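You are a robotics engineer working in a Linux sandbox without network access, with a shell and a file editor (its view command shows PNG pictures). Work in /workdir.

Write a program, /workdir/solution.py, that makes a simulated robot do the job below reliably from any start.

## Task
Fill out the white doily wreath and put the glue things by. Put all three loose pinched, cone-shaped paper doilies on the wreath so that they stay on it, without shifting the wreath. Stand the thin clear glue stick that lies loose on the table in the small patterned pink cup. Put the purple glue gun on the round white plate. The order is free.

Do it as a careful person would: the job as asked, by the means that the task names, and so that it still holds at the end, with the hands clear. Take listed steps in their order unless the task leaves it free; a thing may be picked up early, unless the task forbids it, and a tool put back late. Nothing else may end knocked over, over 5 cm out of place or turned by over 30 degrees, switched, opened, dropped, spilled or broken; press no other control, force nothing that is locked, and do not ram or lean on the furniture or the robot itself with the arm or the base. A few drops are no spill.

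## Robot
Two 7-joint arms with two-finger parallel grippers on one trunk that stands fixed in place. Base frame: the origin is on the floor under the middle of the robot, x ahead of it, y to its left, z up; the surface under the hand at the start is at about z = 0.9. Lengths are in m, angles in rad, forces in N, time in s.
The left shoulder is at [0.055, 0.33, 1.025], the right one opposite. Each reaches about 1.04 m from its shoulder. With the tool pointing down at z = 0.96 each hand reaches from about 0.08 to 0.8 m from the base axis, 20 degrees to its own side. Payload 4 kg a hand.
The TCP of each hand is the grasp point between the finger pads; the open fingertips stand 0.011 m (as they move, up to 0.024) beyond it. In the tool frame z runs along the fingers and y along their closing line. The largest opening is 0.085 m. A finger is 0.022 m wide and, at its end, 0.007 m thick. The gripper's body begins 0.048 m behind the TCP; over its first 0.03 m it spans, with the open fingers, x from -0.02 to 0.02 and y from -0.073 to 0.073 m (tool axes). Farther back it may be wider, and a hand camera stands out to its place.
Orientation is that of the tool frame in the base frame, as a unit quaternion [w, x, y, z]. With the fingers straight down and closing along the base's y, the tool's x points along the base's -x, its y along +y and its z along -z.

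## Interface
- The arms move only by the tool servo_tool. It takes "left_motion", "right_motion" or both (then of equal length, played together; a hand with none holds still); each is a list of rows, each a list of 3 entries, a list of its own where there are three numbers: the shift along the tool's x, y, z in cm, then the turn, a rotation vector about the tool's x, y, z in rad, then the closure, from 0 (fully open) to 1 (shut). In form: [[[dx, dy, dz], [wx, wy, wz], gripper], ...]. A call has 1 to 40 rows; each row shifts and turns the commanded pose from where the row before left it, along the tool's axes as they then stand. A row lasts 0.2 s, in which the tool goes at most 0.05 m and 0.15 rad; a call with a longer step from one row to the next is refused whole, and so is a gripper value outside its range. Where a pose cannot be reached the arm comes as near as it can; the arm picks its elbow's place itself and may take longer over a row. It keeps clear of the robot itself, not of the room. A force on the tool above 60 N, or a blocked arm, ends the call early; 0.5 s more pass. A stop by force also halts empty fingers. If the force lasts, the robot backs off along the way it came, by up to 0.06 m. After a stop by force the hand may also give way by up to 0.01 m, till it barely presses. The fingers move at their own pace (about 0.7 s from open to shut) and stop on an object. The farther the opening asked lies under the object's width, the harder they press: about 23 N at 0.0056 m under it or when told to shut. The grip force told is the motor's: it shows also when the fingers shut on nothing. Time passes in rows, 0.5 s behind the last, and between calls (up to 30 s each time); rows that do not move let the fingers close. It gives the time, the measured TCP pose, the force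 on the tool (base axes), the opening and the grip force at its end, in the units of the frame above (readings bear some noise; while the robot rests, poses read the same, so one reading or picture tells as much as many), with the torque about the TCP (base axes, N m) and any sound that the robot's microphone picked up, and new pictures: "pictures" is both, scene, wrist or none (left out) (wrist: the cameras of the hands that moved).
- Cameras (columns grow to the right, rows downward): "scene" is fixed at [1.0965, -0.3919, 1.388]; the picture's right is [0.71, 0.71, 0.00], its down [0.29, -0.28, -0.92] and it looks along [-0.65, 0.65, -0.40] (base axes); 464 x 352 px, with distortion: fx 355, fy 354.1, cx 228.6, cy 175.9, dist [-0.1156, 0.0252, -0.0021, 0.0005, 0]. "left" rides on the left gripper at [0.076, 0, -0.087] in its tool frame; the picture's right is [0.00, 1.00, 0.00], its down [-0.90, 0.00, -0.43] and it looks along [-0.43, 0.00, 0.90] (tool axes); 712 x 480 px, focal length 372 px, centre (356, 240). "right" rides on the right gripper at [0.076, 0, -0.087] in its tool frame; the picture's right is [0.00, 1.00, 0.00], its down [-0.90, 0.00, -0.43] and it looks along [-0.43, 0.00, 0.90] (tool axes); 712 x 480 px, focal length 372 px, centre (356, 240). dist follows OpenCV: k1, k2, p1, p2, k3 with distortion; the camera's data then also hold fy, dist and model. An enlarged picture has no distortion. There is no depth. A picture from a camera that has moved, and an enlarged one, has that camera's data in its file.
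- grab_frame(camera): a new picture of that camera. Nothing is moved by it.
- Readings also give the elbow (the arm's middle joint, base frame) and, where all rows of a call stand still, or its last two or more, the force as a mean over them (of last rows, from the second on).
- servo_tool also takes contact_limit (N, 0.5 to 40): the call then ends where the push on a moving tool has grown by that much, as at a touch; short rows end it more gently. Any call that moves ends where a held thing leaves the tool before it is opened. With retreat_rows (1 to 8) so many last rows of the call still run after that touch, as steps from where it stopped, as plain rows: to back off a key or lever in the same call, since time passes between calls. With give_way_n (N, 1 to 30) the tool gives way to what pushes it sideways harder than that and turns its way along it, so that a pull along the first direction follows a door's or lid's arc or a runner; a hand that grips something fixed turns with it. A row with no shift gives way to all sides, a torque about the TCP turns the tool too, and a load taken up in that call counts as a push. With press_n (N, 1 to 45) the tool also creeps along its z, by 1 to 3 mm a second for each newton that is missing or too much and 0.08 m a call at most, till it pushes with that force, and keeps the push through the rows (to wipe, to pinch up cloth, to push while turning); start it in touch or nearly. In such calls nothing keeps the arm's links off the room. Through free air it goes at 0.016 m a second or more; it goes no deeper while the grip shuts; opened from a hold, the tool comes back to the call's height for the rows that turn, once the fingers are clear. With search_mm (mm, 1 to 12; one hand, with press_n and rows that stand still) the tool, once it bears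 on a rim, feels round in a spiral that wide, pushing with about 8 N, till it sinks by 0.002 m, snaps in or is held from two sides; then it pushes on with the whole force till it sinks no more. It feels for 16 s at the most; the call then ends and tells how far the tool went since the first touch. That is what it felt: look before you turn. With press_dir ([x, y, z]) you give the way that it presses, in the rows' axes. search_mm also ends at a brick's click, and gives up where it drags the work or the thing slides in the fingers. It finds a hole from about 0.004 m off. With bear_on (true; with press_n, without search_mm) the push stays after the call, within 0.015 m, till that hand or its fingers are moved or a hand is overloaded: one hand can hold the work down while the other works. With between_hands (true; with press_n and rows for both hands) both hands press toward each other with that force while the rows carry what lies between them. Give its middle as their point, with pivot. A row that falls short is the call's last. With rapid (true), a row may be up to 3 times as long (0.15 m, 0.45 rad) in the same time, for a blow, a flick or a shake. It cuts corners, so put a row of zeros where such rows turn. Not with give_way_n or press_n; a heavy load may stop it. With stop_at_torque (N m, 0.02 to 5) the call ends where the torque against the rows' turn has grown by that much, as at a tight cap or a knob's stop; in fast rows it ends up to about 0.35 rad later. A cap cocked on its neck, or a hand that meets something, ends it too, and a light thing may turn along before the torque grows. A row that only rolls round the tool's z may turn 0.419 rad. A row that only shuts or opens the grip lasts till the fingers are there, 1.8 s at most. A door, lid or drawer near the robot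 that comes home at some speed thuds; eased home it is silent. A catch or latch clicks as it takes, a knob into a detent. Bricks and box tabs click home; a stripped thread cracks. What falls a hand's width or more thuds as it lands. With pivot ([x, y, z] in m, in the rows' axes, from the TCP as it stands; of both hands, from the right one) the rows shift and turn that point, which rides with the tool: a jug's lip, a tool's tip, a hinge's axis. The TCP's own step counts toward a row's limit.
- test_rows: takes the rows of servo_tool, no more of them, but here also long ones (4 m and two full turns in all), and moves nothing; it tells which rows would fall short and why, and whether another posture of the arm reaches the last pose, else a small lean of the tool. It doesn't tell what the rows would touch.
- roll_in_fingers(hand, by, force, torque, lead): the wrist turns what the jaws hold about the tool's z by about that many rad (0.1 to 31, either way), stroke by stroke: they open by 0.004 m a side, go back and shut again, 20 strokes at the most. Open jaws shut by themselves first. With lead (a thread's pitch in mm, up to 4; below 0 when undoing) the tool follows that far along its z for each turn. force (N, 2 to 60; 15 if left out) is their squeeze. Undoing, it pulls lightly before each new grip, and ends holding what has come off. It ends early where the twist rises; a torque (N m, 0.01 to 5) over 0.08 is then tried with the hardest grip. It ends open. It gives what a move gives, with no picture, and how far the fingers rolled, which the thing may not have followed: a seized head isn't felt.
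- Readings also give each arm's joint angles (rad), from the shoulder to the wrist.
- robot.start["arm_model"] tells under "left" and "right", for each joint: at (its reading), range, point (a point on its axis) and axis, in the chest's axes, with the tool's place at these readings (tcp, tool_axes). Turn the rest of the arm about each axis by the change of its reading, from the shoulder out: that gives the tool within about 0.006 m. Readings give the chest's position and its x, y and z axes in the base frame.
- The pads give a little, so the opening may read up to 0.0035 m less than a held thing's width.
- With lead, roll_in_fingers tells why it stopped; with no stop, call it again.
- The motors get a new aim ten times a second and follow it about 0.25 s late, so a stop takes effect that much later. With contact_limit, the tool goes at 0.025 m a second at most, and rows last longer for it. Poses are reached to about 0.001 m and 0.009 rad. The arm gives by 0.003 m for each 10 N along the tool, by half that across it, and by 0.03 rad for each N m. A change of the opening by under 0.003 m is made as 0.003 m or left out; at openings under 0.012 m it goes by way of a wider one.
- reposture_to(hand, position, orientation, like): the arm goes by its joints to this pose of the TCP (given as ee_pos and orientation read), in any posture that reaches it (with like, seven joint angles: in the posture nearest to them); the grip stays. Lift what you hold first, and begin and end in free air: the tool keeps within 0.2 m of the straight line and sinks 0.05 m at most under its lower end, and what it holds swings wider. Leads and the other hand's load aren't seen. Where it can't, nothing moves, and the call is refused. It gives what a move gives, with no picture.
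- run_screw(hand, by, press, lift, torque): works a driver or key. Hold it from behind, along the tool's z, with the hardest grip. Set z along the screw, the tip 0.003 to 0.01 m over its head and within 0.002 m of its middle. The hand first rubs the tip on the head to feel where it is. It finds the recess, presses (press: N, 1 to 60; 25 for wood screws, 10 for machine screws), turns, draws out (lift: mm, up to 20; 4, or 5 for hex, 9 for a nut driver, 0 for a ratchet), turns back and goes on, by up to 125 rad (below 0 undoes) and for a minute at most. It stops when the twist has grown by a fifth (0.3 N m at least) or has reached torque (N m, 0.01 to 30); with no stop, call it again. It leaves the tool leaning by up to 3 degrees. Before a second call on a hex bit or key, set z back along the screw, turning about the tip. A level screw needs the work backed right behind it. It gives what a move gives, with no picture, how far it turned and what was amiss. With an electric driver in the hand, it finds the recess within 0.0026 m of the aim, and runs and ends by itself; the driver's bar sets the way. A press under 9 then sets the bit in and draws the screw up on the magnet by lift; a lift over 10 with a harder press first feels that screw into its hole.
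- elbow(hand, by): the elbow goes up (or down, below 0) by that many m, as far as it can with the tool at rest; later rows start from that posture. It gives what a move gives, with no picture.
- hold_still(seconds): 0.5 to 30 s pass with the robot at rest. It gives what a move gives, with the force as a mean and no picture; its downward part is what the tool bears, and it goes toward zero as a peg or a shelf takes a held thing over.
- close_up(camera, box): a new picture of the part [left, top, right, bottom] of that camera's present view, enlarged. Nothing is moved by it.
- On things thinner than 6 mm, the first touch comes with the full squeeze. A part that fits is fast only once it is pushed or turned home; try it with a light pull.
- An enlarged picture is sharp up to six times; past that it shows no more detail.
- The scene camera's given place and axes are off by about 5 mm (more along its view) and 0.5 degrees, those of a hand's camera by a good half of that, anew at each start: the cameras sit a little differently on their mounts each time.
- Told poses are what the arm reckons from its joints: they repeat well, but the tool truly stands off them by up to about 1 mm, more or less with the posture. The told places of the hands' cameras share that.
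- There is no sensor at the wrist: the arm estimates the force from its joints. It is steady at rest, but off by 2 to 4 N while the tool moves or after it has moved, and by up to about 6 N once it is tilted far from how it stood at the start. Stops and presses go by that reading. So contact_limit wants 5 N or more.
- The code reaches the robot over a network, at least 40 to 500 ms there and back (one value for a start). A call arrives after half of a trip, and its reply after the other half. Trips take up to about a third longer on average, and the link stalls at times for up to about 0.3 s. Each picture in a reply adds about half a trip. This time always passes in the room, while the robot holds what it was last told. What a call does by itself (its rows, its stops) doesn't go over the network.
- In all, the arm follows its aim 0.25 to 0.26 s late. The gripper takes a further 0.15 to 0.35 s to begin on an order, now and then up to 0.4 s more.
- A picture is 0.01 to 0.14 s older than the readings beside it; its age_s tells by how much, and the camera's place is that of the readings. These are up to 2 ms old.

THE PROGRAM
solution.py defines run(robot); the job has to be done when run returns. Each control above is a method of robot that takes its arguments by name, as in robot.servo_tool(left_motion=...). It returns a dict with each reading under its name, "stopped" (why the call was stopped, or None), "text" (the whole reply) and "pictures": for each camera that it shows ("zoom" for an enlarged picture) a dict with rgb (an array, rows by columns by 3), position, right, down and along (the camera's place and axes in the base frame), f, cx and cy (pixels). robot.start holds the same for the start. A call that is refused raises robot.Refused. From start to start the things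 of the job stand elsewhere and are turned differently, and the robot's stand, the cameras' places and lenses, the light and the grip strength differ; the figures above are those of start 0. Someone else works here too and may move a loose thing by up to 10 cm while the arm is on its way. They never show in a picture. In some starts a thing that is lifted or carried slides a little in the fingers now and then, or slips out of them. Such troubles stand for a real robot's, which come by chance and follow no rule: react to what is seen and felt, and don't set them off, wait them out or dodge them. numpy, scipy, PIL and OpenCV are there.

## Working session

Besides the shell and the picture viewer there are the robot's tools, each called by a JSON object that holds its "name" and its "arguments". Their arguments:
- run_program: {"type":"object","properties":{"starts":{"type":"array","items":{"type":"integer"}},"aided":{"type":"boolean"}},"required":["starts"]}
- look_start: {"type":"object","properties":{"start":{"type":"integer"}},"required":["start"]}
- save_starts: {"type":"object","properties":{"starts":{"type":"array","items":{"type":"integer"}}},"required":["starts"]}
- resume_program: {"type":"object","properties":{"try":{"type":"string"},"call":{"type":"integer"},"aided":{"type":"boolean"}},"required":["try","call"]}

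Start 0 reads:
t: 0.0
left_ee_pos: [0.3144, 0.3351, 1.2071]
left_orientation: [0.0, 0.0, 1.0, 0.0]
left_contact_force: [0.0, 0.0, 0.0]
left_moment: [0.0, 0.0, 0.0]
left_grip_width: 0.0851
left_gripper_force: 0.1
left_joint angles: [-1.513, -0.297, -0.979, 1.431, -0.257, 1.871, -2.663]
left_elbow: [0.0441, 0.203, 1.4259]
right_ee_pos: [0.3763, -0.0076, 1.2219]
right_orientation: [0.0, 0.0, 1.0, 0.0]
right_contact_force: [0.0, 0.0, 0.0]
right_moment: [0.0, 0.0, 0.0]
right_grip_width: 0.0851
right_gripper_force: 0.1
right_joint angles: [0.815, 0.389, 0.047, 0.799, -0.019, 1.953, 2.363]
right_elbow: [0.1729, -0.2171, 1.4138]
chest position: [0.0001, -0.0, 1.0249]
chest axes: [[1.0, 0.0, 0.0], [0.0, 1.0, 0.0], [0.0, 0.0, 1.0]]
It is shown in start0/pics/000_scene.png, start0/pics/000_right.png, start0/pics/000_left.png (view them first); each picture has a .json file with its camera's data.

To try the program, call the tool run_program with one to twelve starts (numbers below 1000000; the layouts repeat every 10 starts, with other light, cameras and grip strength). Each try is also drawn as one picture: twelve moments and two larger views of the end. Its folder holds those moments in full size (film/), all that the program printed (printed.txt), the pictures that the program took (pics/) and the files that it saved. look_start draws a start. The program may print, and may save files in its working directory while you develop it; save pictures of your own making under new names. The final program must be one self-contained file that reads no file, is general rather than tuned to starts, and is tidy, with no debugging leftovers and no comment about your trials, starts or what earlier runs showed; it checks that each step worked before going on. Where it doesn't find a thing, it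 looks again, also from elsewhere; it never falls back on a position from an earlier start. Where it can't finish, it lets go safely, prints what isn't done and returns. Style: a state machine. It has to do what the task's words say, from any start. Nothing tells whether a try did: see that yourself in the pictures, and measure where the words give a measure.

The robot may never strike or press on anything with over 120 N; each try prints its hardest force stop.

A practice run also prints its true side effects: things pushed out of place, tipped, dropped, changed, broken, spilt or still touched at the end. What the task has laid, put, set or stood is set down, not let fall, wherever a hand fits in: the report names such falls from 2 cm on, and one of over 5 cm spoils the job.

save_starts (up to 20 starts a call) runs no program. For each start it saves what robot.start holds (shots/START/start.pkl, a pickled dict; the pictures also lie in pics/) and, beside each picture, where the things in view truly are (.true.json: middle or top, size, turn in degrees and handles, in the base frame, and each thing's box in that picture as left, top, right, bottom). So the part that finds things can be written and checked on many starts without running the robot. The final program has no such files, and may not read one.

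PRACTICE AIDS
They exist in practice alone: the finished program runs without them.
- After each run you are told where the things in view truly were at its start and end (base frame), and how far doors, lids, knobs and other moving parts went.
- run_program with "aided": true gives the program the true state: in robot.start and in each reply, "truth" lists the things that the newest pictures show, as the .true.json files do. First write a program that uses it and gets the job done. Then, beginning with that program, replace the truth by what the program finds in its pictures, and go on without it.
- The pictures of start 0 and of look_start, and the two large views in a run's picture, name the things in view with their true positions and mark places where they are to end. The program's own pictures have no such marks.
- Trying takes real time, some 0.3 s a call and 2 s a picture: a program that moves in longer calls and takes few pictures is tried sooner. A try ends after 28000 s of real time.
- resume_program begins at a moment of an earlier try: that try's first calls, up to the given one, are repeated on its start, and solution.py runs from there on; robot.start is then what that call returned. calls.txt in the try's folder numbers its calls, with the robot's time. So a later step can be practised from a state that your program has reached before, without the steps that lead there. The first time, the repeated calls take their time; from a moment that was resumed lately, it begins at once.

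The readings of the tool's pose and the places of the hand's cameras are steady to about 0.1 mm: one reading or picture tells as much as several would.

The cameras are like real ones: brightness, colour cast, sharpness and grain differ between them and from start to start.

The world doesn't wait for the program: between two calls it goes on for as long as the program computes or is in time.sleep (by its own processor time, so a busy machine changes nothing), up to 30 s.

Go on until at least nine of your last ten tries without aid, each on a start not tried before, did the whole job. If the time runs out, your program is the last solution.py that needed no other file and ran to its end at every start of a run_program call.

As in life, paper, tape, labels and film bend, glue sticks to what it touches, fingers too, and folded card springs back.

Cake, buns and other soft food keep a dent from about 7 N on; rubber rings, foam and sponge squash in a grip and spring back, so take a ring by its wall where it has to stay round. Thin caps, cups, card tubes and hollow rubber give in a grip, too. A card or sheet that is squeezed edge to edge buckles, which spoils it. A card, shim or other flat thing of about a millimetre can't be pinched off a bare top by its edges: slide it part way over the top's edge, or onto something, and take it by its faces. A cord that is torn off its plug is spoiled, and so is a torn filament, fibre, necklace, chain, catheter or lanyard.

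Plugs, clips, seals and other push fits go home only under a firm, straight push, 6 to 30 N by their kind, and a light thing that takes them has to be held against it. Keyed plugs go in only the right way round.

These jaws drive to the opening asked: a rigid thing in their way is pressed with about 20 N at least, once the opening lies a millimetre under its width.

```bash
cd /workdir; ls -laR . | head -50; cat start0/pics/*.json; nproc; free -g; python3 -c "import cv2, numpy, scipy; print(cv2.__version__, numpy.__version__, scipy.__version__)"; python3 --version; pip list 2>/dev/null
```

```text
.:
total 16
drwxr-xr-x  4 agent agent 4096 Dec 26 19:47 .
drwxr-xr-x 22 root  root  4096 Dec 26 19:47 ..
drwxr-xr-x  2 agent agent 4096 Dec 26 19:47 pics
drwxr-xr-x  3 agent agent 4096 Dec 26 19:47 start0

./pics:
total 8
drwxr-xr-x 2 agent agent 4096 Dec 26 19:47 .
drwxr-xr-x 4 agent agent 4096 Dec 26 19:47 ..

./start0:
total 12
drwxr-xr-x 3 agent agent 4096 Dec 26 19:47 .
drwxr-xr-x 4 agent agent 4096 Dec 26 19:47 ..
drwxr-xr-x 2 agent agent 4096 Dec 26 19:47 pics

./start0/pics:
total 1132
drwxr-xr-x 2 agent agent   4096 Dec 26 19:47 .
drwxr-xr-x 3 agent agent   4096 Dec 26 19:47 ..
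-rw-r--r-- 1 agent agent    194 Jan  1  1970 000_left.json
-rw-r--r-- 1 agent agent 409857 Jan  1  1970 000_left.png
-rw-r--r-- 1 agent agent    193 Jan  1  1970 000_right.json
-rw-r--r-- 1 agent agent 457619 Jan  1  1970 000_right.png
-rw-r--r-- 1 agent agent    276 Jan  1  1970 000_scene.json
-rw-r--r-- 1 agent agent 262910 Jan  1  1970 000_scene.png
{"position": [0.2376, 0.3351, 1.2935], "right": [0.0005, 1.0, -0.0006], "down": [0.903, -0.0001, 0.4298], "along": [0.4298, -0.0008, -0.903], "f": 372.5, "cx": 356.0, "cy": 240.0, "age_s": 0.04}{"position": [0.3, -0.0068, 1.3083], "right": [0.0011, 1.0, 0.0008], "down": [0.9027, -0.0013, 0.4304], "along": [0.4304, 0.0002, -0.9027], "f": 372.5, "cx": 356.0, "cy": 240.0, "age_s": 0.032}{"position": [1.0965, -0.3919, 1.388], "right": [0.7053, 0.7089, 0.0], "down": [0.2856, -0.2842, -0.9152], "along": [-0.6488, 0.6455, -0.4029], "f": 355.0, "cx": 228.6, "cy": 175.9, "fy": 354.1, "dist": [-0.1156, 0.0252, -0.0021, 0.0005, 0], "model": "radial", "age_s": 0.033}2
               total        used        free      shared  buff/cache   available
Mem:               3           0           3           0           0           3
Swap:              0           0           0
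4.12.0 2.3.5 1.16.1
Python 3.13.15
```

View /workdir/start0/pics/000_scene.png

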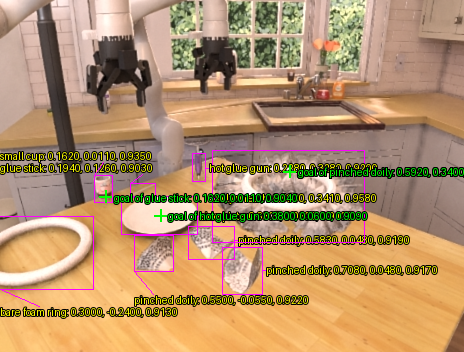

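View /workdir/start0/pics/000_right.png

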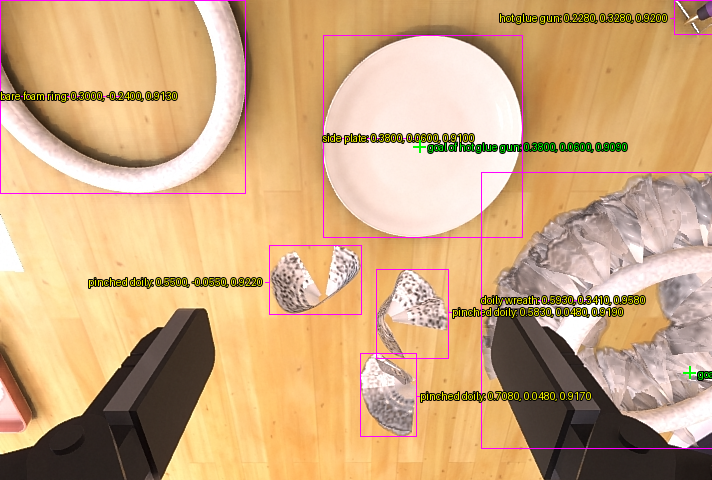

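View /workdir/start0/pics/000_left.png

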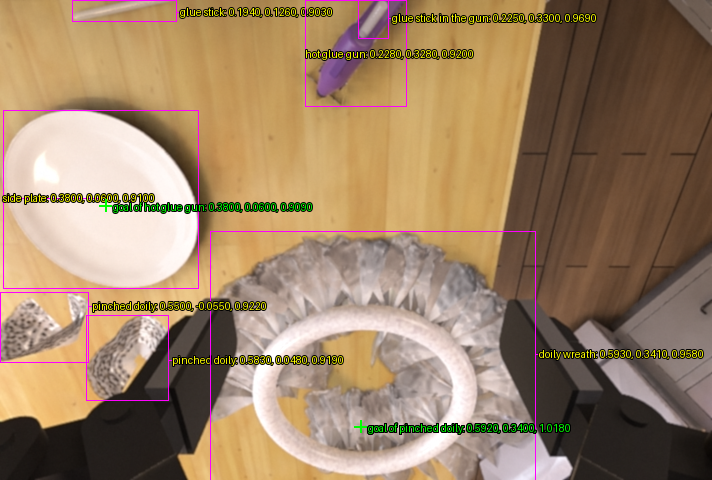

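{"name": "save_starts", "arguments": {"starts": [0,1,2,3,4,5,6,7,8,9,10,11,12,13,14,15,16,17,18,19]}}

```text
shots/0: start.pkl, pics/000_scene.true.json, pics/000_right.true.json, pics/000_left.true.json
shots/1: start.pkl, pics/000_scene.true.json, pics/000_right.true.json, pics/000_left.true.json
shots/2: start.pkl, pics/000_scene.true.json, pics/000_right.true.json, pics/000_left.true.json
shots/3: start.pkl, pics/000_scene.true.json, pics/000_right.true.json, pics/000_left.true.json
shots/4: start.pkl, pics/000_scene.true.json, pics/000_right.true.json, pics/000_left.true.json
shots/5: start.pkl, pics/000_scene.true.json, pics/000_right.true.json, pics/000_left.true.json
shots/6: start.pkl, pics/000_scene.true.json, pics/000_right.true.json, pics/000_left.true.json
shots/7: start.pkl, pics/000_scene.true.json, pics/000_right.true.json, pics/000_left.true.json
shots/8: start.pkl, pics/000_scene.true.json, pics/000_right.true.json, pics/000_left.true.json
shots/9: start.pkl, pics/000_scene.true.json, pics/000_right.true.json, pics/000_left.true.json
shots/10: start.pkl, pics/000_scene.true.json, pics/000_right.true.json, pics/000_left.true.json
shots/11: start.pkl, pics/000_scene.true.json, pics/000_right.true.json, pics/000_left.true.json
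shots/12: start.pkl, pics/000_scene.true.json, pics/000_right.true.json, pics/000_left.true.json
shots/13: start.pkl, pics/000_scene.true.json, pics/000_right.true.json, pics/000_left.true.json
shots/14: start.pkl, pics/000_scene.true.json, pics/000_right.true.json, pics/000_left.true.json
shots/15: start.pkl, pics/000_scene.true.json, pics/000_right.true.json, pics/000_left.true.json
shots/16: start.pkl, pics/000_scene.true.json, pics/000_right.true.json, pics/000_left.true.json
shots/17: start.pkl, pics/000_scene.true.json, pics/000_right.true.json, pics/000_left.true.json
shots/18: start.pkl, pics/000_scene.true.json, pics/000_right.true.json, pics/000_left.true.json
shots/19: start.pkl, pics/000_scene.true.json, pics/000_right.true.json, pics/000_left.true.json
```

```bash
cd /workdir; ls shots/0 shots/0/pics; cat shots/0/pics/000_scene.true.json; echo; cat shots/0/pics/000_left.true.json; echo; python3 -c "
import pickle
d=pickle.load(open('shots/0/start.pkl','rb'))
for k,v in d.items():
    if k=='pictures':
        for c,p in v.items(): print(c,{a:(b.shape if a=='rgb' else b) for a,b in p.items()})
    else: print(k,v)
"
```

```text
shots/0:
pics
start.pkl

shots/0/pics:
000_left.json
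000_left.png
000_left.true.json
000_right.json
000_right.png
000_right.true.json
000_scene.json
000_scene.png
000_scene.true.json
{"time_s": 0.0, "things": [{"name": "pinched doily", "centre": [0.583, 0.048, 0.919], "corners": [[0.606, 0.113, 0.911], [0.546, 0.083, 0.905], [0.548, 0.022, 0.954], [0.606, 0.03, 0.91]], "top_z": 0.982, "own_corners": [[0.555, 0.024, 0.962], [0.558, 0.092, 0.921], [0.569, 0.102, 0.906], [0.548, 0.022, 0.954]], "lies_open": 0.33, "box": [188, 226, 234, 259]}, {"name": "doily wreath", "centre": [0.593, 0.341, 0.958], "size": [0.398, 0.406, 0.117], "yaw": 0.0, "tilt": 0, "foot_top_z": [0.9, 1.017], "box": [212, 150, 364, 242]}, {"name": "pinched doily", "centre": [0.55, -0.055, 0.922], "corners": [[0.517, -0.001, 0.927], [0.505, -0.08, 0.902], [0.531, -0.11, 0.917], [0.576, -0.049, 0.909]], "top_z": 0.972, "own_corners": [[0.516, -0.006, 0.932], [0.534, -0.1, 0.942], [0.534, -0.108, 0.929], [0.52, -0.009, 0.942]], "lies_open": 0.24, "box": [134, 235, 173, 271]}, {"name": "pinched doily", "centre": [0.708, 0.048, 0.917], "corners": [[0.715, 0.079, 0.911], [0.656, 0.053, 0.95], [0.687, 0.004, 0.903], [0.749, 0.014, 0.931]], "top_z": 0.981, "own_corners": [[0.737, 0.021, 0.951], [0.667, 0.015, 0.906], [0.656, 0.026, 0.913], [0.749, 0.02, 0.942]], "lies_open": 0.32, "box": [222, 247, 262, 294]}, {"name": "glue stick", "centre": [0.194, 0.126, 0.903], "size": [0.102, 0.007, 0.007], "yaw": 100.0, "tilt": 9, "foot_top_z": [0.899, 0.907], "box": [130, 183, 155, 197]}, {"name": "candle cup", "top": [0.162, 0.011, 0.904], "size": [0.024, 0.024], "yaw": 5.0}, {"name": "hot glue gun", "centre": [0.228, 0.328, 0.92], "size": [0.097, 0.05, 0.101], "yaw": -40.0, "tilt": 44, "foot_top_z": [0.85, 0.99], "handles": [[0.2, 0.351, 0.93]], "box": [192, 153, 205, 181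]}, {"name": "side plate", "centre": [0.38, 0.06, 0.91], "size": [0.2, 0.197, 0.02], "yaw": 0.0, "tilt": 0, "foot_top_z": [0.9, 0.92], "box": [121, 196, 197, 234]}, {"name": "glue stick in the gun", "centre": [0.225, 0.33, 0.969], "moves": "slides", "axis": [0.55, -0.46, -0.69], "now": 0.0, "shut_open": [0.0, 0.036]}, {"name": "small cup", "centre": [0.162, 0.011, 0.935], "size": [0.046, 0.045, 0.07], "yaw": 5.0, "tilt": 0, "foot_top_z": [0.9, 0.97], "box": [94, 175, 112, 202]}, {"name": "bare foam ring", "centre": [0.3, -0.24, 0.913], "size": [0.265, 0.265, 0.037], "yaw": 0.0, "tilt": 0, "foot_top_z": [0.895, 0.931], "box": [-14, 216, 93, 289]}]}
{"time_s": 0.0, "things": [{"name": "pinched doily", "centre": [0.583, 0.048, 0.919], "corners": [[0.606, 0.113, 0.911], [0.546, 0.083, 0.905], [0.548, 0.022, 0.954], [0.606, 0.03, 0.91]], "top_z": 0.982, "own_corners": [[0.555, 0.024, 0.962], [0.558, 0.092, 0.921], [0.569, 0.102, 0.906], [0.548, 0.022, 0.954]], "lies_open": 0.33, "box": [86, 315, 168, 400]}, {"name": "doily wreath", "centre": [0.593, 0.341, 0.958], "size": [0.398, 0.406, 0.117], "yaw": 0.0, "tilt": 0, "foot_top_z": [0.9, 1.017], "box": [210, 231, 535, 480]}, {"name": "pinched doily", "centre": [0.55, -0.055, 0.922], "corners": [[0.517, -0.001, 0.927], [0.505, -0.08, 0.902], [0.531, -0.11, 0.917], [0.576, -0.049, 0.909]], "top_z": 0.972, "own_corners": [[0.516, -0.006, 0.932], [0.534, -0.1, 0.942], [0.534, -0.108, 0.929], [0.52, -0.009, 0.942]], "lies_open": 0.24, "box": [0, 292, 88, 362]}, {"name": "pinched doily", "centre": [0.708, 0.048, 0.917], "corners": [[0.715, 0.079, 0.911], [0.656, 0.053, 0.95], [0.687, 0.004, 0.903], [0.749, 0.014, 0.931]], "top_z": 0.981, "own_corners": [[0.737, 0.021, 0.951], [0.667, 0.015, 0.906], [0.656, 0.026, 0.913], [0.749, 0.02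, 0.942]], "lies_open": 0.32}, {"name": "glue stick", "centre": [0.194, 0.126, 0.903], "size": [0.102, 0.007, 0.007], "yaw": 100.0, "tilt": 9, "foot_top_z": [0.899, 0.907], "box": [72, 0, 176, 21]}, {"name": "candle cup", "top": [0.162, 0.011, 0.904], "size": [0.024, 0.024], "yaw": 5.0}, {"name": "hot glue gun", "centre": [0.228, 0.328, 0.92], "size": [0.097, 0.05, 0.101], "yaw": -40.0, "tilt": 44, "foot_top_z": [0.85, 0.99], "handles": [[0.2, 0.351, 0.93]], "box": [305, 0, 406, 106]}, {"name": "side plate", "centre": [0.38, 0.06, 0.91], "size": [0.2, 0.197, 0.02], "yaw": 0.0, "tilt": 0, "foot_top_z": [0.9, 0.92], "box": [3, 110, 198, 288]}, {"name": "glue stick in the gun", "centre": [0.225, 0.33, 0.969], "moves": "slides", "axis": [0.55, -0.46, -0.69], "now": 0.0, "shut_open": [0.0, 0.036], "box": [358, 0, 388, 38]}, {"name": "small cup", "centre": [0.162, 0.011, 0.935], "size": [0.046, 0.045, 0.07], "yaw": 5.0, "tilt": 0, "foot_top_z": [0.9, 0.97]}, {"name": "bare foam ring", "centre": [0.3, -0.24, 0.913], "size": [0.265, 0.265, 0.037], "yaw": 0.0, "tilt": 0, "foot_top_z": [0.895, 0.931]}]}
stopped None
text t: 0.0
left_ee_pos: [0.3144, 0.3351, 1.2071]
left_orientation: [0.0, 0.0, 1.0, 0.0]
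left_contact_force: [0.0, 0.0, 0.0]
left_moment: [0.0, 0.0, 0.0]
left_grip_width: 0.0851
left_gripper_force: 0.1
left_joint angles: [-1.513, -0.297, -0.979, 1.431, -0.257, 1.871, -2.663]
left_elbow: [0.0441, 0.203, 1.4259]
right_ee_pos: [0.3763, -0.0076, 1.2219]
right_orientation: [0.0, 0.0, 1.0, 0.0]
right_contact_force: [0.0, 0.0, 0.0]
right_moment: [0.0, 0.0, 0.0]
right_grip_width: 0.0851
right_gripper_force: 0.1
right_joint angles: [0.815, 0.389, 0.047, 0.799, -0.019, 1.953, 2.363]
right_elbow: [0.1729, -0.2171, 1.4138]
chest position: [0.0001, -0.0, 1.0249]
chest axes: [[1.0, 0.0, 0.0], [0.0, 1.0, 0.0], [0.0, 0.0, 1.0]]
t 0.0
left_ee_pos [0.3144, 0.3351, 1.2071]
left_orientation [0.0, 0.0, 1.0, 0.0]
left_contact_force [0.0, 0.0, 0.0]
left_moment [0.0, 0.0, 0.0]
left_grip_width 0.0851
left_gripper_force 0.1
left_joint angles [-1.513, -0.297, -0.979, 1.431, -0.257, 1.871, -2.663]
left_elbow [0.0441, 0.203, 1.4259]
right_ee_pos [0.3763, -0.0076, 1.2219]
right_orientation [0.0, 0.0, 1.0, 0.0]
right_contact_force [0.0, 0.0, 0.0]
right_moment [0.0, 0.0, 0.0]
right_grip_width 0.0851
right_gripper_force 0.1
right_joint angles [0.815, 0.389, 0.047, 0.799, -0.019, 1.953, 2.363]
right_elbow [0.1729, -0.2171, 1.4138]
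chest position [0.0001, -0.0, 1.0249]
chest axes [[1.0, 0.0, 0.0], [0.0, 1.0, 0.0], [0.0, 0.0, 1.0]]
scene {'position': array([ 1.0965, -0.3919,  1.388 ]), 'right': array([0.7053, 0.7089, 0.    ]), 'down': array([ 0.2856, -0.2842, -0.9152]), 'along': array([-0.6488,  0.6455, -0.4029]), 'f': 355.0, 'cx': 228.6, 'cy': 175.9, 'fy': 354.1, 'dist': array([-0.1156,  0.0252, -0.0021,  0.0005,  0.    ]), 'model': 'radial', 'age_s': 0.033, 'rgb': (352, 464, 3)}
right {'position': array([ 0.3   , -0.0068,  1.3083]), 'right': array([1.1e-03, 1.0e+00, 8.0e-04]), 'down': array([ 0.9027, -0.0013,  0.4304]), 'along': array([ 4.304e-01,  2.000e-04, -9.027e-01]), 'f': 372.5, 'cx': 356.0, 'cy': 240.0, 'age_s': 0.032, 'rgb': (480, 712, 3)}
left {'position': array([0.2376, 0.3351, 1.2935]), 'right': array([ 5.e-04,  1.e+00, -6.e-04]), 'down': array([ 9.030e-01, -1.000e-04,  4.298e-01]), 'along': array([ 4.298e-01, -8.000e-04, -9.030e-01]), 'f': 372.5, 'cx': 356.0, 'cy': 240.0, 'age_s': 0.04, 'rgb': (480, 712, 3)}
arm_model {'left': {'at': [-1.51337, -0.29636, -0.97913, 1.43117, -0.25656, 1.87047, -2.66407], 'range': [[-3.05433, 3.05433], [-2.19911, 2.19911], [-3.05433, 3.05433], [0.03491, 2.53073], [-3.05433, 3.05433], [-2.04204, 2.04204], [-3.05433, 3.05433]], 'point': [[0.06, 0.33, -0.1284], [0.0546, 0.3303, 0.0], [0.0447, 0.2693, 0.2012], [0.0445, 0.2028, 0.4009], [0.2246, 0.2891, 0.4607], [0.3146, 0.3356, 0.4919], [0.3145, 0.3353, 0.3244]], 'axis': [[0.0, 0.0, -1.0], [-0.9984, 0.0574, 0.0], [-0.0168, -0.2915, 0.9564], [-0.5113, 0.8246, 0.2424], [0.8486, 0.4396, 0.2944], [-0.46, 0.8879, -0.0002], [-0.0007, -0.0005, -1.0]], 'slides': [False, False, False, False, False, False, False], 'tcp': [0.3145, 0.3352, 0.1824], 'tool_axes': [[-1.0, -0.0004, 0.0007], [-0.0004, 1.0, -0.0005], [-0.0007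, -0.0005, -1.0]]}, 'right': {'at': [0.81524, 0.38834, 0.0473, 0.80006, -0.01972, 1.95302, 2.3623], 'range': [[-3.05433, 3.05433], [-2.19911, 2.19911], [-3.05433, 3.05433], [0.03491, 2.53073], [-3.05433, 3.05433], [-2.04204, 2.04204], [-3.05433, 3.05433]], 'point': [[0.06, -0.33, -0.1284], [0.0639, -0.3337, 0.0], [0.1232, -0.2801, 0.1947], [0.1734, -0.2175, 0.3893], [0.3066, -0.0771, 0.467], [0.3764, -0.008, 0.5066], [0.3763, -0.0077, 0.3391]], 'axis': [[0.0, 0.0, 1.0], [-0.7279, 0.6857, 0.0], [-0.2597, -0.2757, -0.9255], [-0.6972, 0.7167, -0.0179], [-0.6603, -0.6516, -0.3734], [-0.7025, 0.7117, 0.0004], [0.0, -0.0006, 1.0]], 'slides': [False, False, False, False, False, False, False], 'tcp': [0.3763, -0.0077, 0.1971], 'tool_axes': [[-1.0, 0.0003, 0.0], [0.0003, 1.0, 0.0006], [0.0, 0.0006, -1.0]]}}
```

```bash
cd /workdir; mkdir -p tmp dev; cat > dev/mont.py <<'E'
import sys, cv2, numpy as np
def mont(files, out, cols, scale=1.0, labels=True):
    ims=[]
    for f in files:
        im=cv2.imread(f)
        if scale!=1: im=cv2.resize(im,None,fx=scale,fy=scale,interpolation=cv2.INTER_AREA if scale<1 else cv2.INTER_CUBIC)
        if labels:
            cv2.putText(im,f[-32:],(3,12),0,0.4,(0,0,0),3);cv2.putText(im,f[-32:],(3,12),0,0.4,(255,255,255),1)
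        ims.append(im)
    h=max(i.shape[0] for i in ims); w=max(i.shape[1] for i in ims)
    rows=(len(ims)+cols-1)//cols
    M=np.zeros((rows*h,cols*w,3),np.uint8)
    for k,i in enumerate(ims):
        M[k//cols*h:k//cols*h+i.shape[0],k%cols*w:k%cols*w+i.shape[1]]=i
    cv2.imwrite(out,M)
if __name__=='__main__':
    mont(sys.argv[4:],sys.argv[1],int(sys.argv[2]),float(sys.argv[3]))
E
python3 dev/mont.py tmp/m.png 4 1 $(for i in 0 1 2 3 4 5 6 7 8 9 10 11; do echo shots/$i/pics/000_scene.png; done)
python3 - <<'E'
import json,pickle
for s in range(20):
    d=pickle.load(open(f'shots/{s}/start.pkl','rb'))
    T={}
    for c in ['scene','left','right']:
        for t in json.load(open(f'shots/{s}/pics/000_{c}.true.json'))['things']:
            T[(t['name'],tuple(t.get('centre',t.get('top'))))]=t
    print('---',s,d['left_ee_pos'],d['right_ee_pos'],d['chest position'],d['pictures']['scene']['position'])
    if s<11:
      for k in sorted(T):
        t=T[k]
        if t['name'] in('candle cup','glue stick in the gun'): continue
        print('   ',t['name'],k[1],t.get('size',''),t.get('yaw',''),t.get('tilt',''),t.get('foot_top_z',t.get('top_z')),t.get('handles',''))
E
```

```text
--- 0 [0.3144, 0.3351, 1.2071] [0.3763, -0.0076, 1.2219] [0.0001, -0.0, 1.0249] [ 1.0965 -0.3919  1.388 ]
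    bare foam ring (0.3, -0.24, 0.913) [0.265, 0.265, 0.037] 0.0 0 [0.895, 0.931] 
    doily wreath (0.593, 0.341, 0.958) [0.398, 0.406, 0.117] 0.0 0 [0.9, 1.017] 
    glue stick (0.194, 0.126, 0.903) [0.102, 0.007, 0.007] 100.0 9 [0.899, 0.907] 
    hot glue gun (0.228, 0.328, 0.92) [0.097, 0.05, 0.101] -40.0 44 [0.85, 0.99] [[0.2, 0.351, 0.93]]
    pinched doily (0.55, -0.055, 0.922)    0.972 
    pinched doily (0.583, 0.048, 0.919)    0.982 
    pinched doily (0.708, 0.048, 0.917)    0.981 
    side plate (0.38, 0.06, 0.91) [0.2, 0.197, 0.02] 0.0 0 [0.9, 0.92] 
    small cup (0.162, 0.011, 0.935) [0.046, 0.045, 0.07] 5.0 0 [0.9, 0.97] 
--- 1 [0.3064, 0.2185, 1.2113] [0.3728, -0.0508, 1.1835] [-0.0001, 0.0, 1.0248] [0.1284 1.1254 1.3605]
    bare foam ring (0.3, -0.24, 0.913) [0.265, 0.265, 0.037] 0.0 0 [0.895, 0.931] 
    doily wreath (0.593, 0.341, 0.958) [0.398, 0.406, 0.117] 0.0 0 [0.9, 1.017] 
    glue gun trigger (0.223, 0.332, 0.925)    None [[0.222, 0.334, 0.92]]
    glue stick (0.194, 0.126, 0.903) [0.102, 0.007, 0.007] 100.0 9 [0.899, 0.907] 
    hot glue gun (0.228, 0.328, 0.92) [0.097, 0.05, 0.101] -40.0 44 [0.85, 0.99] [[0.2, 0.351, 0.93]]
    pinched doily (0.55, -0.055, 0.922)    0.972 
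    pinched doily (0.583, 0.048, 0.919)    0.982 
    pinched doily (0.708, 0.048, 0.917)    0.981 
    side plate (0.384, 0.01, 0.91) [0.2, 0.197, 0.02] -178.0 0 [0.9, 0.92] 
    small cup (0.166, -0.062, 0.935) [0.046, 0.045, 0.07] -153.0 0 [0.9, 0.97] 
--- 2 [0.3908, 0.3778, 1.1838] [0.4594, -0.0177, 1.1837] [0.0, -0.0002, 1.0247] [ 1.1157 -0.815   1.5661]
    bare foam ring (0.4, -0.19, 0.913) [0.265, 0.265, 0.037] 0.0 0 [0.895, 0.931] 
    doily wreath (0.693, 0.391, 0.958) [0.398, 0.406, 0.117] 0.0 0 [0.9, 1.017] 
    glue stick (0.294, 0.176, 0.903) [0.102, 0.007, 0.007] 100.0 9 [0.899, 0.907] 
    hot glue gun (0.328, 0.378, 0.92) [0.097, 0.05, 0.101] -40.0 44 [0.85, 0.99] [[0.3, 0.401, 0.93]]
    pinched doily (0.65, -0.005, 0.922)    0.972 
    pinched doily (0.683, 0.098, 0.919)    0.982 
    pinched doily (0.808, 0.098, 0.917)    0.981 
    side plate (0.48, 0.11, 0.91) [0.2, 0.197, 0.02] 0.0 0 [0.9, 0.92] 
    small cup (0.263, -0.004, 0.935) [0.046, 0.045, 0.07] -66.0 0 [0.9, 0.97] 
--- 3 [0.3155, 0.3349, 1.2234] [0.4588, -0.0257, 1.1837] [-0.0001, 0.0001, 1.0249] [ 1.3222 -0.0026  1.4205]
    bare foam ring (0.35, -0.19, 0.913) [0.265, 0.265, 0.037] 0.0 0 [0.895, 0.931] 
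    doily wreath (0.643, 0.391, 0.958) [0.398, 0.406, 0.117] 0.0 0 [0.9, 1.017] 
    glue stick (0.244, 0.176, 0.903) [0.102, 0.007, 0.007] 100.0 9 [0.899, 0.907] 
    hot glue gun (0.278, 0.378, 0.92) [0.097, 0.05, 0.101] -40.0 44 [0.85, 0.99] [[0.25, 0.401, 0.93]]
    pinched doily (0.6, -0.005, 0.922)    0.972 
    pinched doily (0.633, 0.098, 0.919)    0.982 
    pinched doily (0.758, 0.098, 0.917)    0.981 
    side plate (0.43, 0.11, 0.91) [0.2, 0.197, 0.02] 0.0 0 [0.9, 0.92] 
    small cup (0.248, 0.084, 0.935) [0.046, 0.045, 0.07] -173.0 0 [0.9, 0.97] 
--- 4 [0.3443, 0.421, 1.1836] [0.4599, 0.0255, 1.1836] [-0.0002, -0.0, 1.0248] [ 0.7072 -0.6162  1.4427]
    bare foam ring (0.3, -0.19, 0.913) [0.265, 0.265, 0.037] 0.0 0 [0.895, 0.931] 
    doily wreath (0.593, 0.391, 0.958) [0.398, 0.406, 0.117] 0.0 0 [0.9, 1.017] 
    glue stick (0.194, 0.176, 0.903) [0.102, 0.007, 0.007] 100.0 9 [0.899, 0.907] 
    hot glue gun (0.228, 0.378, 0.92) [0.097, 0.05, 0.101] -40.0 44 [0.85, 0.99] [[0.2, 0.401, 0.93]]
    pinched doily (0.55, -0.005, 0.922)    0.972 
    pinched doily (0.583, 0.098, 0.919)    0.982 
    pinched doily (0.708, 0.098, 0.917)    0.981 
    side plate (0.38, 0.11, 0.91) [0.2, 0.197, 0.02] 0.0 0 [0.9, 0.92] 
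    small cup (0.21, 0.056, 0.935) [0.046, 0.045, 0.07] 131.0 0 [0.9, 0.97] 
--- 5 [0.4017, 0.3661, 1.1835] [0.4593, 0.0272, 1.1835] [-0.0001, 0.0001, 1.0248] [ 1.3867 -0.0529  1.2749]
    bare foam ring (0.4, -0.14, 0.913) [0.265, 0.265, 0.037] 0.0 0 [0.895, 0.931] 
    doily wreath (0.693, 0.441, 0.958) [0.398, 0.406, 0.117] 0.0 0 [0.9, 1.017] 
    glue stick (0.294, 0.226, 0.903) [0.102, 0.007, 0.007] 100.0 9 [0.899, 0.907] 
    hot glue gun (0.328, 0.428, 0.92) [0.097, 0.05, 0.101] -40.0 44 [0.85, 0.99] [[0.3, 0.451, 0.93]]
    pinched doily (0.65, 0.045, 0.922)    0.972 
    pinched doily (0.683, 0.148, 0.919)    0.982 
    pinched doily (0.808, 0.148, 0.917)    0.981 
    side plate (0.48, 0.16, 0.91) [0.2, 0.197, 0.02] 0.0 0 [0.9, 0.92] 
    small cup (0.312, 0.089, 0.935) [0.046, 0.045, 0.07] -159.0 0 [0.9, 0.97] 
--- 6 [0.3712, 0.2723, 1.207] [0.3757, -0.0204, 1.2465] [-0.0, 0.0, 1.0247] [ 0.8401 -1.0216  1.3722]
    bare foam ring (0.35, -0.24, 0.913) [0.265, 0.265, 0.037] 0.0 0 [0.895, 0.931] 
    doily wreath (0.643, 0.341, 0.958) [0.398, 0.406, 0.117] 0.0 0 [0.9, 1.017] 
    glue stick (0.244, 0.126, 0.903) [0.102, 0.007, 0.007] 100.0 9 [0.899, 0.907] 
    hot glue gun (0.278, 0.328, 0.92) [0.097, 0.05, 0.101] -40.0 44 [0.85, 0.99] [[0.25, 0.351, 0.93]]
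    pinched doily (0.6, -0.055, 0.922)    0.972 
    pinched doily (0.633, 0.048, 0.919)    0.982 
    pinched doily (0.758, 0.048, 0.917)    0.981 
    side plate (0.43, 0.06, 0.91) [0.2, 0.197, 0.02] 0.0 0 [0.9, 0.92] 
    small cup (0.245, -0.056, 0.935) [0.046, 0.045, 0.07] 140.0 0 [0.9, 0.97] 
--- 7 [0.3045, 0.3452, 1.2311] [0.3717, 0.057, 1.1834] [0.0002, 0.0001, 1.0247] [ 0.8412 -0.5683  1.3598]
    bare foam ring (0.35, -0.14, 0.913) [0.265, 0.265, 0.037] 0.0 0 [0.895, 0.931] 
    doily wreath (0.643, 0.441, 0.958) [0.398, 0.406, 0.117] 0.0 0 [0.9, 1.017] 
    glue stick (0.244, 0.226, 0.903) [0.102, 0.007, 0.007] 100.0 9 [0.899, 0.907] 
    hot glue gun (0.278, 0.428, 0.92) [0.097, 0.05, 0.101] -40.0 44 [0.85, 0.99] [[0.25, 0.451, 0.93]]
    pinched doily (0.6, 0.045, 0.922)    0.972 
    pinched doily (0.633, 0.148, 0.919)    0.982 
    pinched doily (0.758, 0.148, 0.917)    0.981 
    side plate (0.43, 0.16, 0.91) [0.2, 0.197, 0.02] 0.0 0 [0.9, 0.92] 
    small cup (0.213, 0.056, 0.935) [0.046, 0.045, 0.07] -110.0 0 [0.9, 0.97] 
--- 8 [0.3763, 0.2647, 1.1837] [0.376, -0.007, 1.2441] [-0.0001, 0.0, 1.0249] [ 0.9788 -0.5397  1.3961]
    bare foam ring (0.35, -0.24, 0.913) [0.265, 0.265, 0.037] 0.0 0 [0.895, 0.931] 
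    doily wreath (0.643, 0.341, 0.958) [0.398, 0.406, 0.117] 0.0 0 [0.9, 1.017] 
    glue gun trigger (0.273, 0.332, 0.925)    None [[0.272, 0.334, 0.92]]
    glue stick (0.244, 0.126, 0.903) [0.102, 0.007, 0.007] 100.0 9 [0.899, 0.907] 
    hot glue gun (0.278, 0.328, 0.92) [0.097, 0.05, 0.101] -40.0 44 [0.85, 0.99] [[0.25, 0.351, 0.93]]
    pinched doily (0.6, -0.055, 0.922)    0.972 
    pinched doily (0.633, 0.048, 0.919)    0.982 
    pinched doily (0.758, 0.048, 0.917)    0.981 
    side plate (0.43, 0.06, 0.91) [0.2, 0.197, 0.02] 0.0 0 [0.9, 0.92] 
    small cup (0.258, 0.009, 0.935) [0.046, 0.045, 0.07] 60.0 0 [0.9, 0.97] 
--- 9 [0.2747, 0.3696, 1.225] [0.4591, 0.0188, 1.1838] [-0.0001, 0.0001, 1.0249] [ 1.084  -0.3844  1.4787]
    bare foam ring (0.4, -0.14, 0.913) [0.265, 0.265, 0.037] 0.0 0 [0.895, 0.931] 
    doily wreath (0.693, 0.441, 0.958) [0.398, 0.406, 0.117] 0.0 0 [0.9, 1.017] 
    glue gun trigger (0.323, 0.432, 0.925)    None [[0.322, 0.434, 0.92]]
    glue stick (0.294, 0.226, 0.903) [0.102, 0.007, 0.007] 100.0 9 [0.899, 0.907] 
    hot glue gun (0.328, 0.428, 0.92) [0.097, 0.05, 0.101] -40.0 44 [0.85, 0.99] [[0.3, 0.451, 0.93]]
    pinched doily (0.65, 0.045, 0.922)    0.972 
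    pinched doily (0.683, 0.148, 0.919)    0.982 
    pinched doily (0.808, 0.148, 0.917)    0.981 
    side plate (0.48, 0.16, 0.91) [0.2, 0.197, 0.02] 0.0 0 [0.9, 0.92] 
    small cup (0.286, 0.136, 0.935) [0.046, 0.045, 0.07] 2.0 0 [0.9, 0.97] 
    spare ribbon (0.455, -0.33, 0.9)    0.9 
--- 10 [0.3523, 0.2954, 1.1837] [0.4579, -0.046, 1.184] [-0.0001, -0.0, 1.0249] [ 1.2328 -0.214   1.3266]
    bare foam ring (0.3, -0.24, 0.913) [0.265, 0.265, 0.037] 0.0 0 [0.895, 0.931] 
    doily wreath (0.593, 0.341, 0.958) [0.398, 0.406, 0.117] 0.0 0 [0.9, 1.017] 
    glue stick (0.194, 0.126, 0.903) [0.102, 0.007, 0.007] 100.0 9 [0.899, 0.907] 
    hot glue gun (0.228, 0.328, 0.92) [0.097, 0.05, 0.101] -40.0 44 [0.85, 0.99] [[0.2, 0.351, 0.93]]
    pinched doily (0.55, -0.055, 0.922)    0.972 
    pinched doily (0.583, 0.048, 0.919)    0.982 
    pinched doily (0.708, 0.048, 0.917)    0.981 
    side plate (0.38, 0.06, 0.91) [0.2, 0.197, 0.02] 0.0 0 [0.9, 0.92] 
    small cup (0.162, 0.011, 0.935) [0.046, 0.045, 0.07] 5.0 0 [0.9, 0.97] 
--- 11 [0.2671, 0.2647, 1.2619] [0.4597, -0.0149, 1.1837] [-0.0, 0.0, 1.0246] [0.5939 1.0859 1.4811]
--- 12 [0.3284, 0.3236, 1.2364] [0.3753, -0.0155, 1.2446] [0.0001, 0.0, 1.025] [ 0.878  -0.6154  1.3184]
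--- 13 [0.3465, 0.3026, 1.2057] [0.4578, -0.0429, 1.1838] [0.0001, -0.0001, 1.0247] [ 1.3246 -0.0417  1.3803]
--- 14 [0.3496, 0.4165, 1.1835] [0.3755, 0.0242, 1.2265] [0.0, 0.0001, 1.0248] [ 1.0247 -0.4878  1.2408]
--- 15 [0.3298, 0.4313, 1.1833] [0.3755, -0.0262, 1.2372] [-0.0, 0.0, 1.0249] [1.4318 0.0665 1.23  ]
--- 16 [0.2944, 0.2341, 1.2566] [0.3684, -0.0768, 1.1835] [-0.0001, 0.0001, 1.0248] [ 0.7431 -0.6873  1.3216]
--- 17 [0.3775, 0.4402, 1.1838] [0.3729, 0.0478, 1.2186] [0.0001, -0.0, 1.0248] [ 0.6621 -0.6539  1.2764]
--- 18 [0.3784, 0.2618, 1.1833] [0.3745, -0.0387, 1.2509] [-0.0001, -0.0001, 1.0248] [ 0.9063 -0.6085  1.339 ]
--- 19 [0.3311, 0.4319, 1.1837] [0.4588, 0.0368, 1.1836] [-0.0001, 0.0, 1.0247] [ 1.3387 -0.095   1.3874]
```

View /workdir/tmp/m.png

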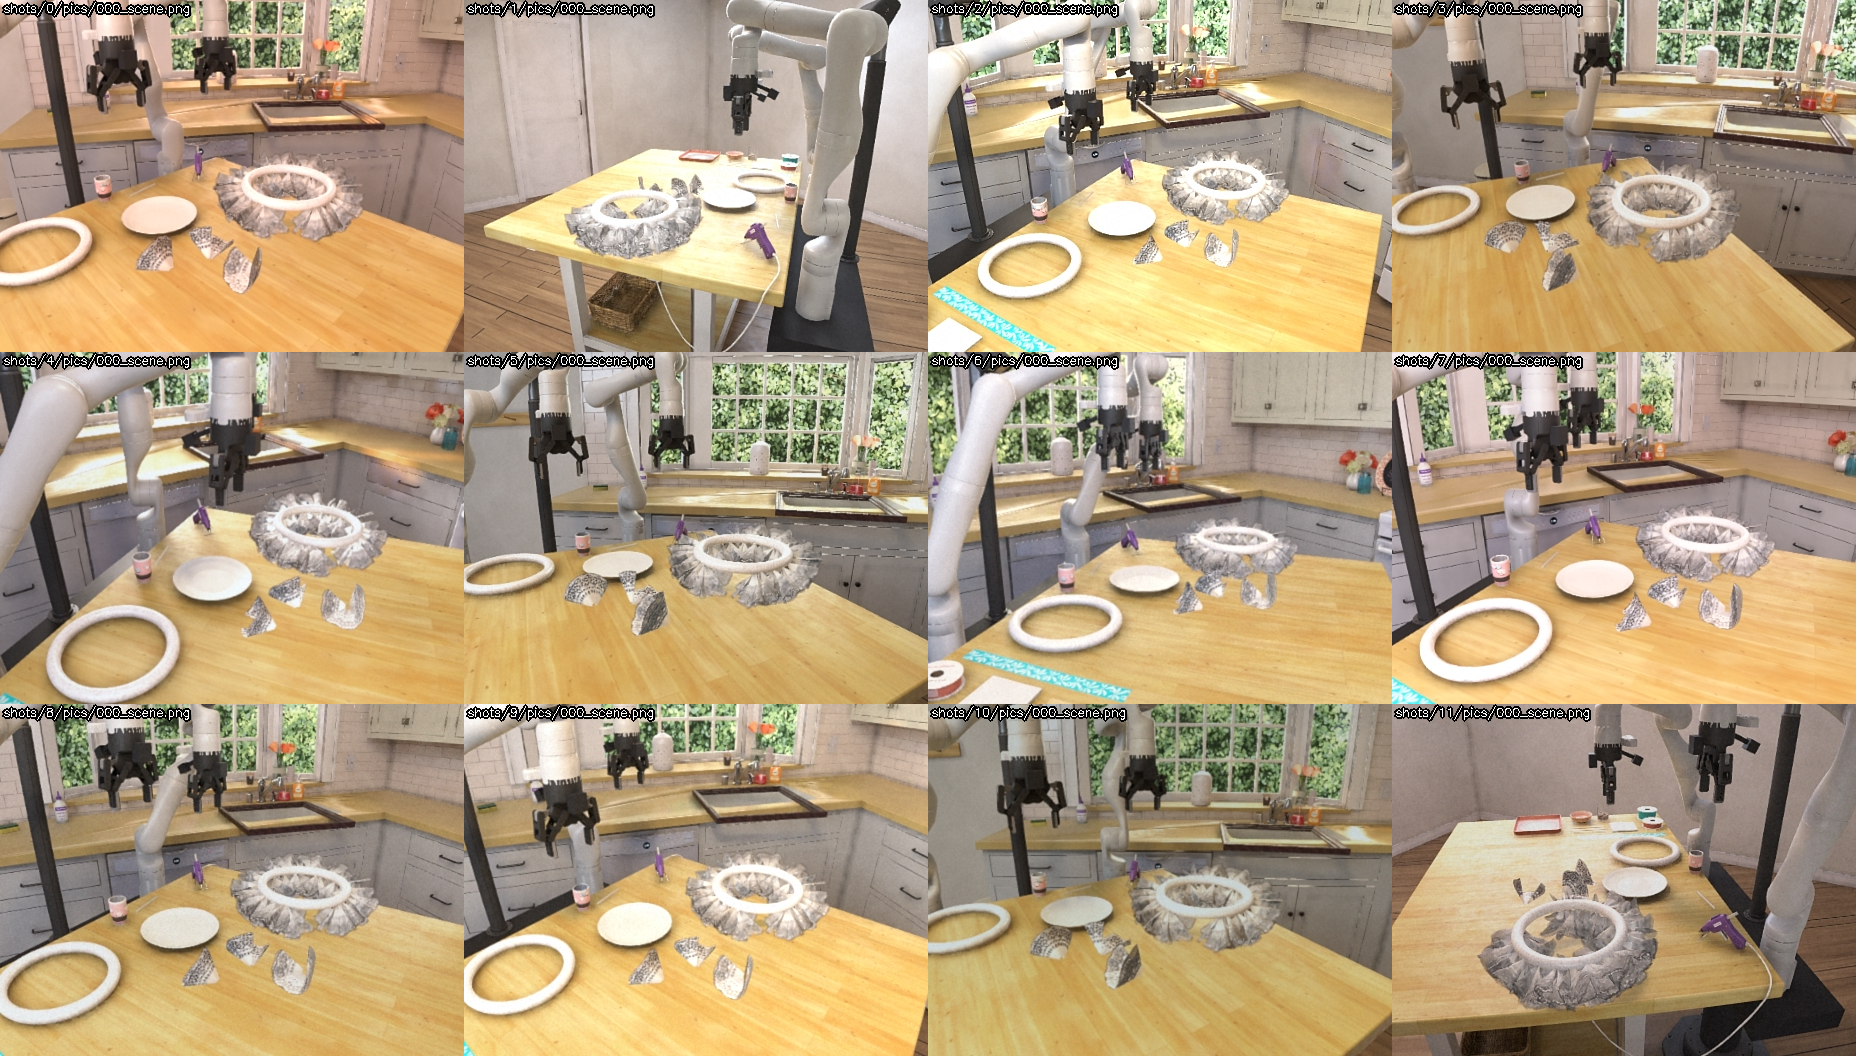

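```bash
cd /workdir; python3 dev/mont.py tmp/m.png 3 0.9 $(for i in 1 2 3 4 5 6 7 8 9; do echo shots/$i/pics/000_left.png; done); python3 dev/mont.py tmp/m2.png 3 0.9 $(for i in 1 2 3 4 5 6 7 8 9; do echo shots/$i/pics/000_right.png; done)
```

```text
(no output)
```

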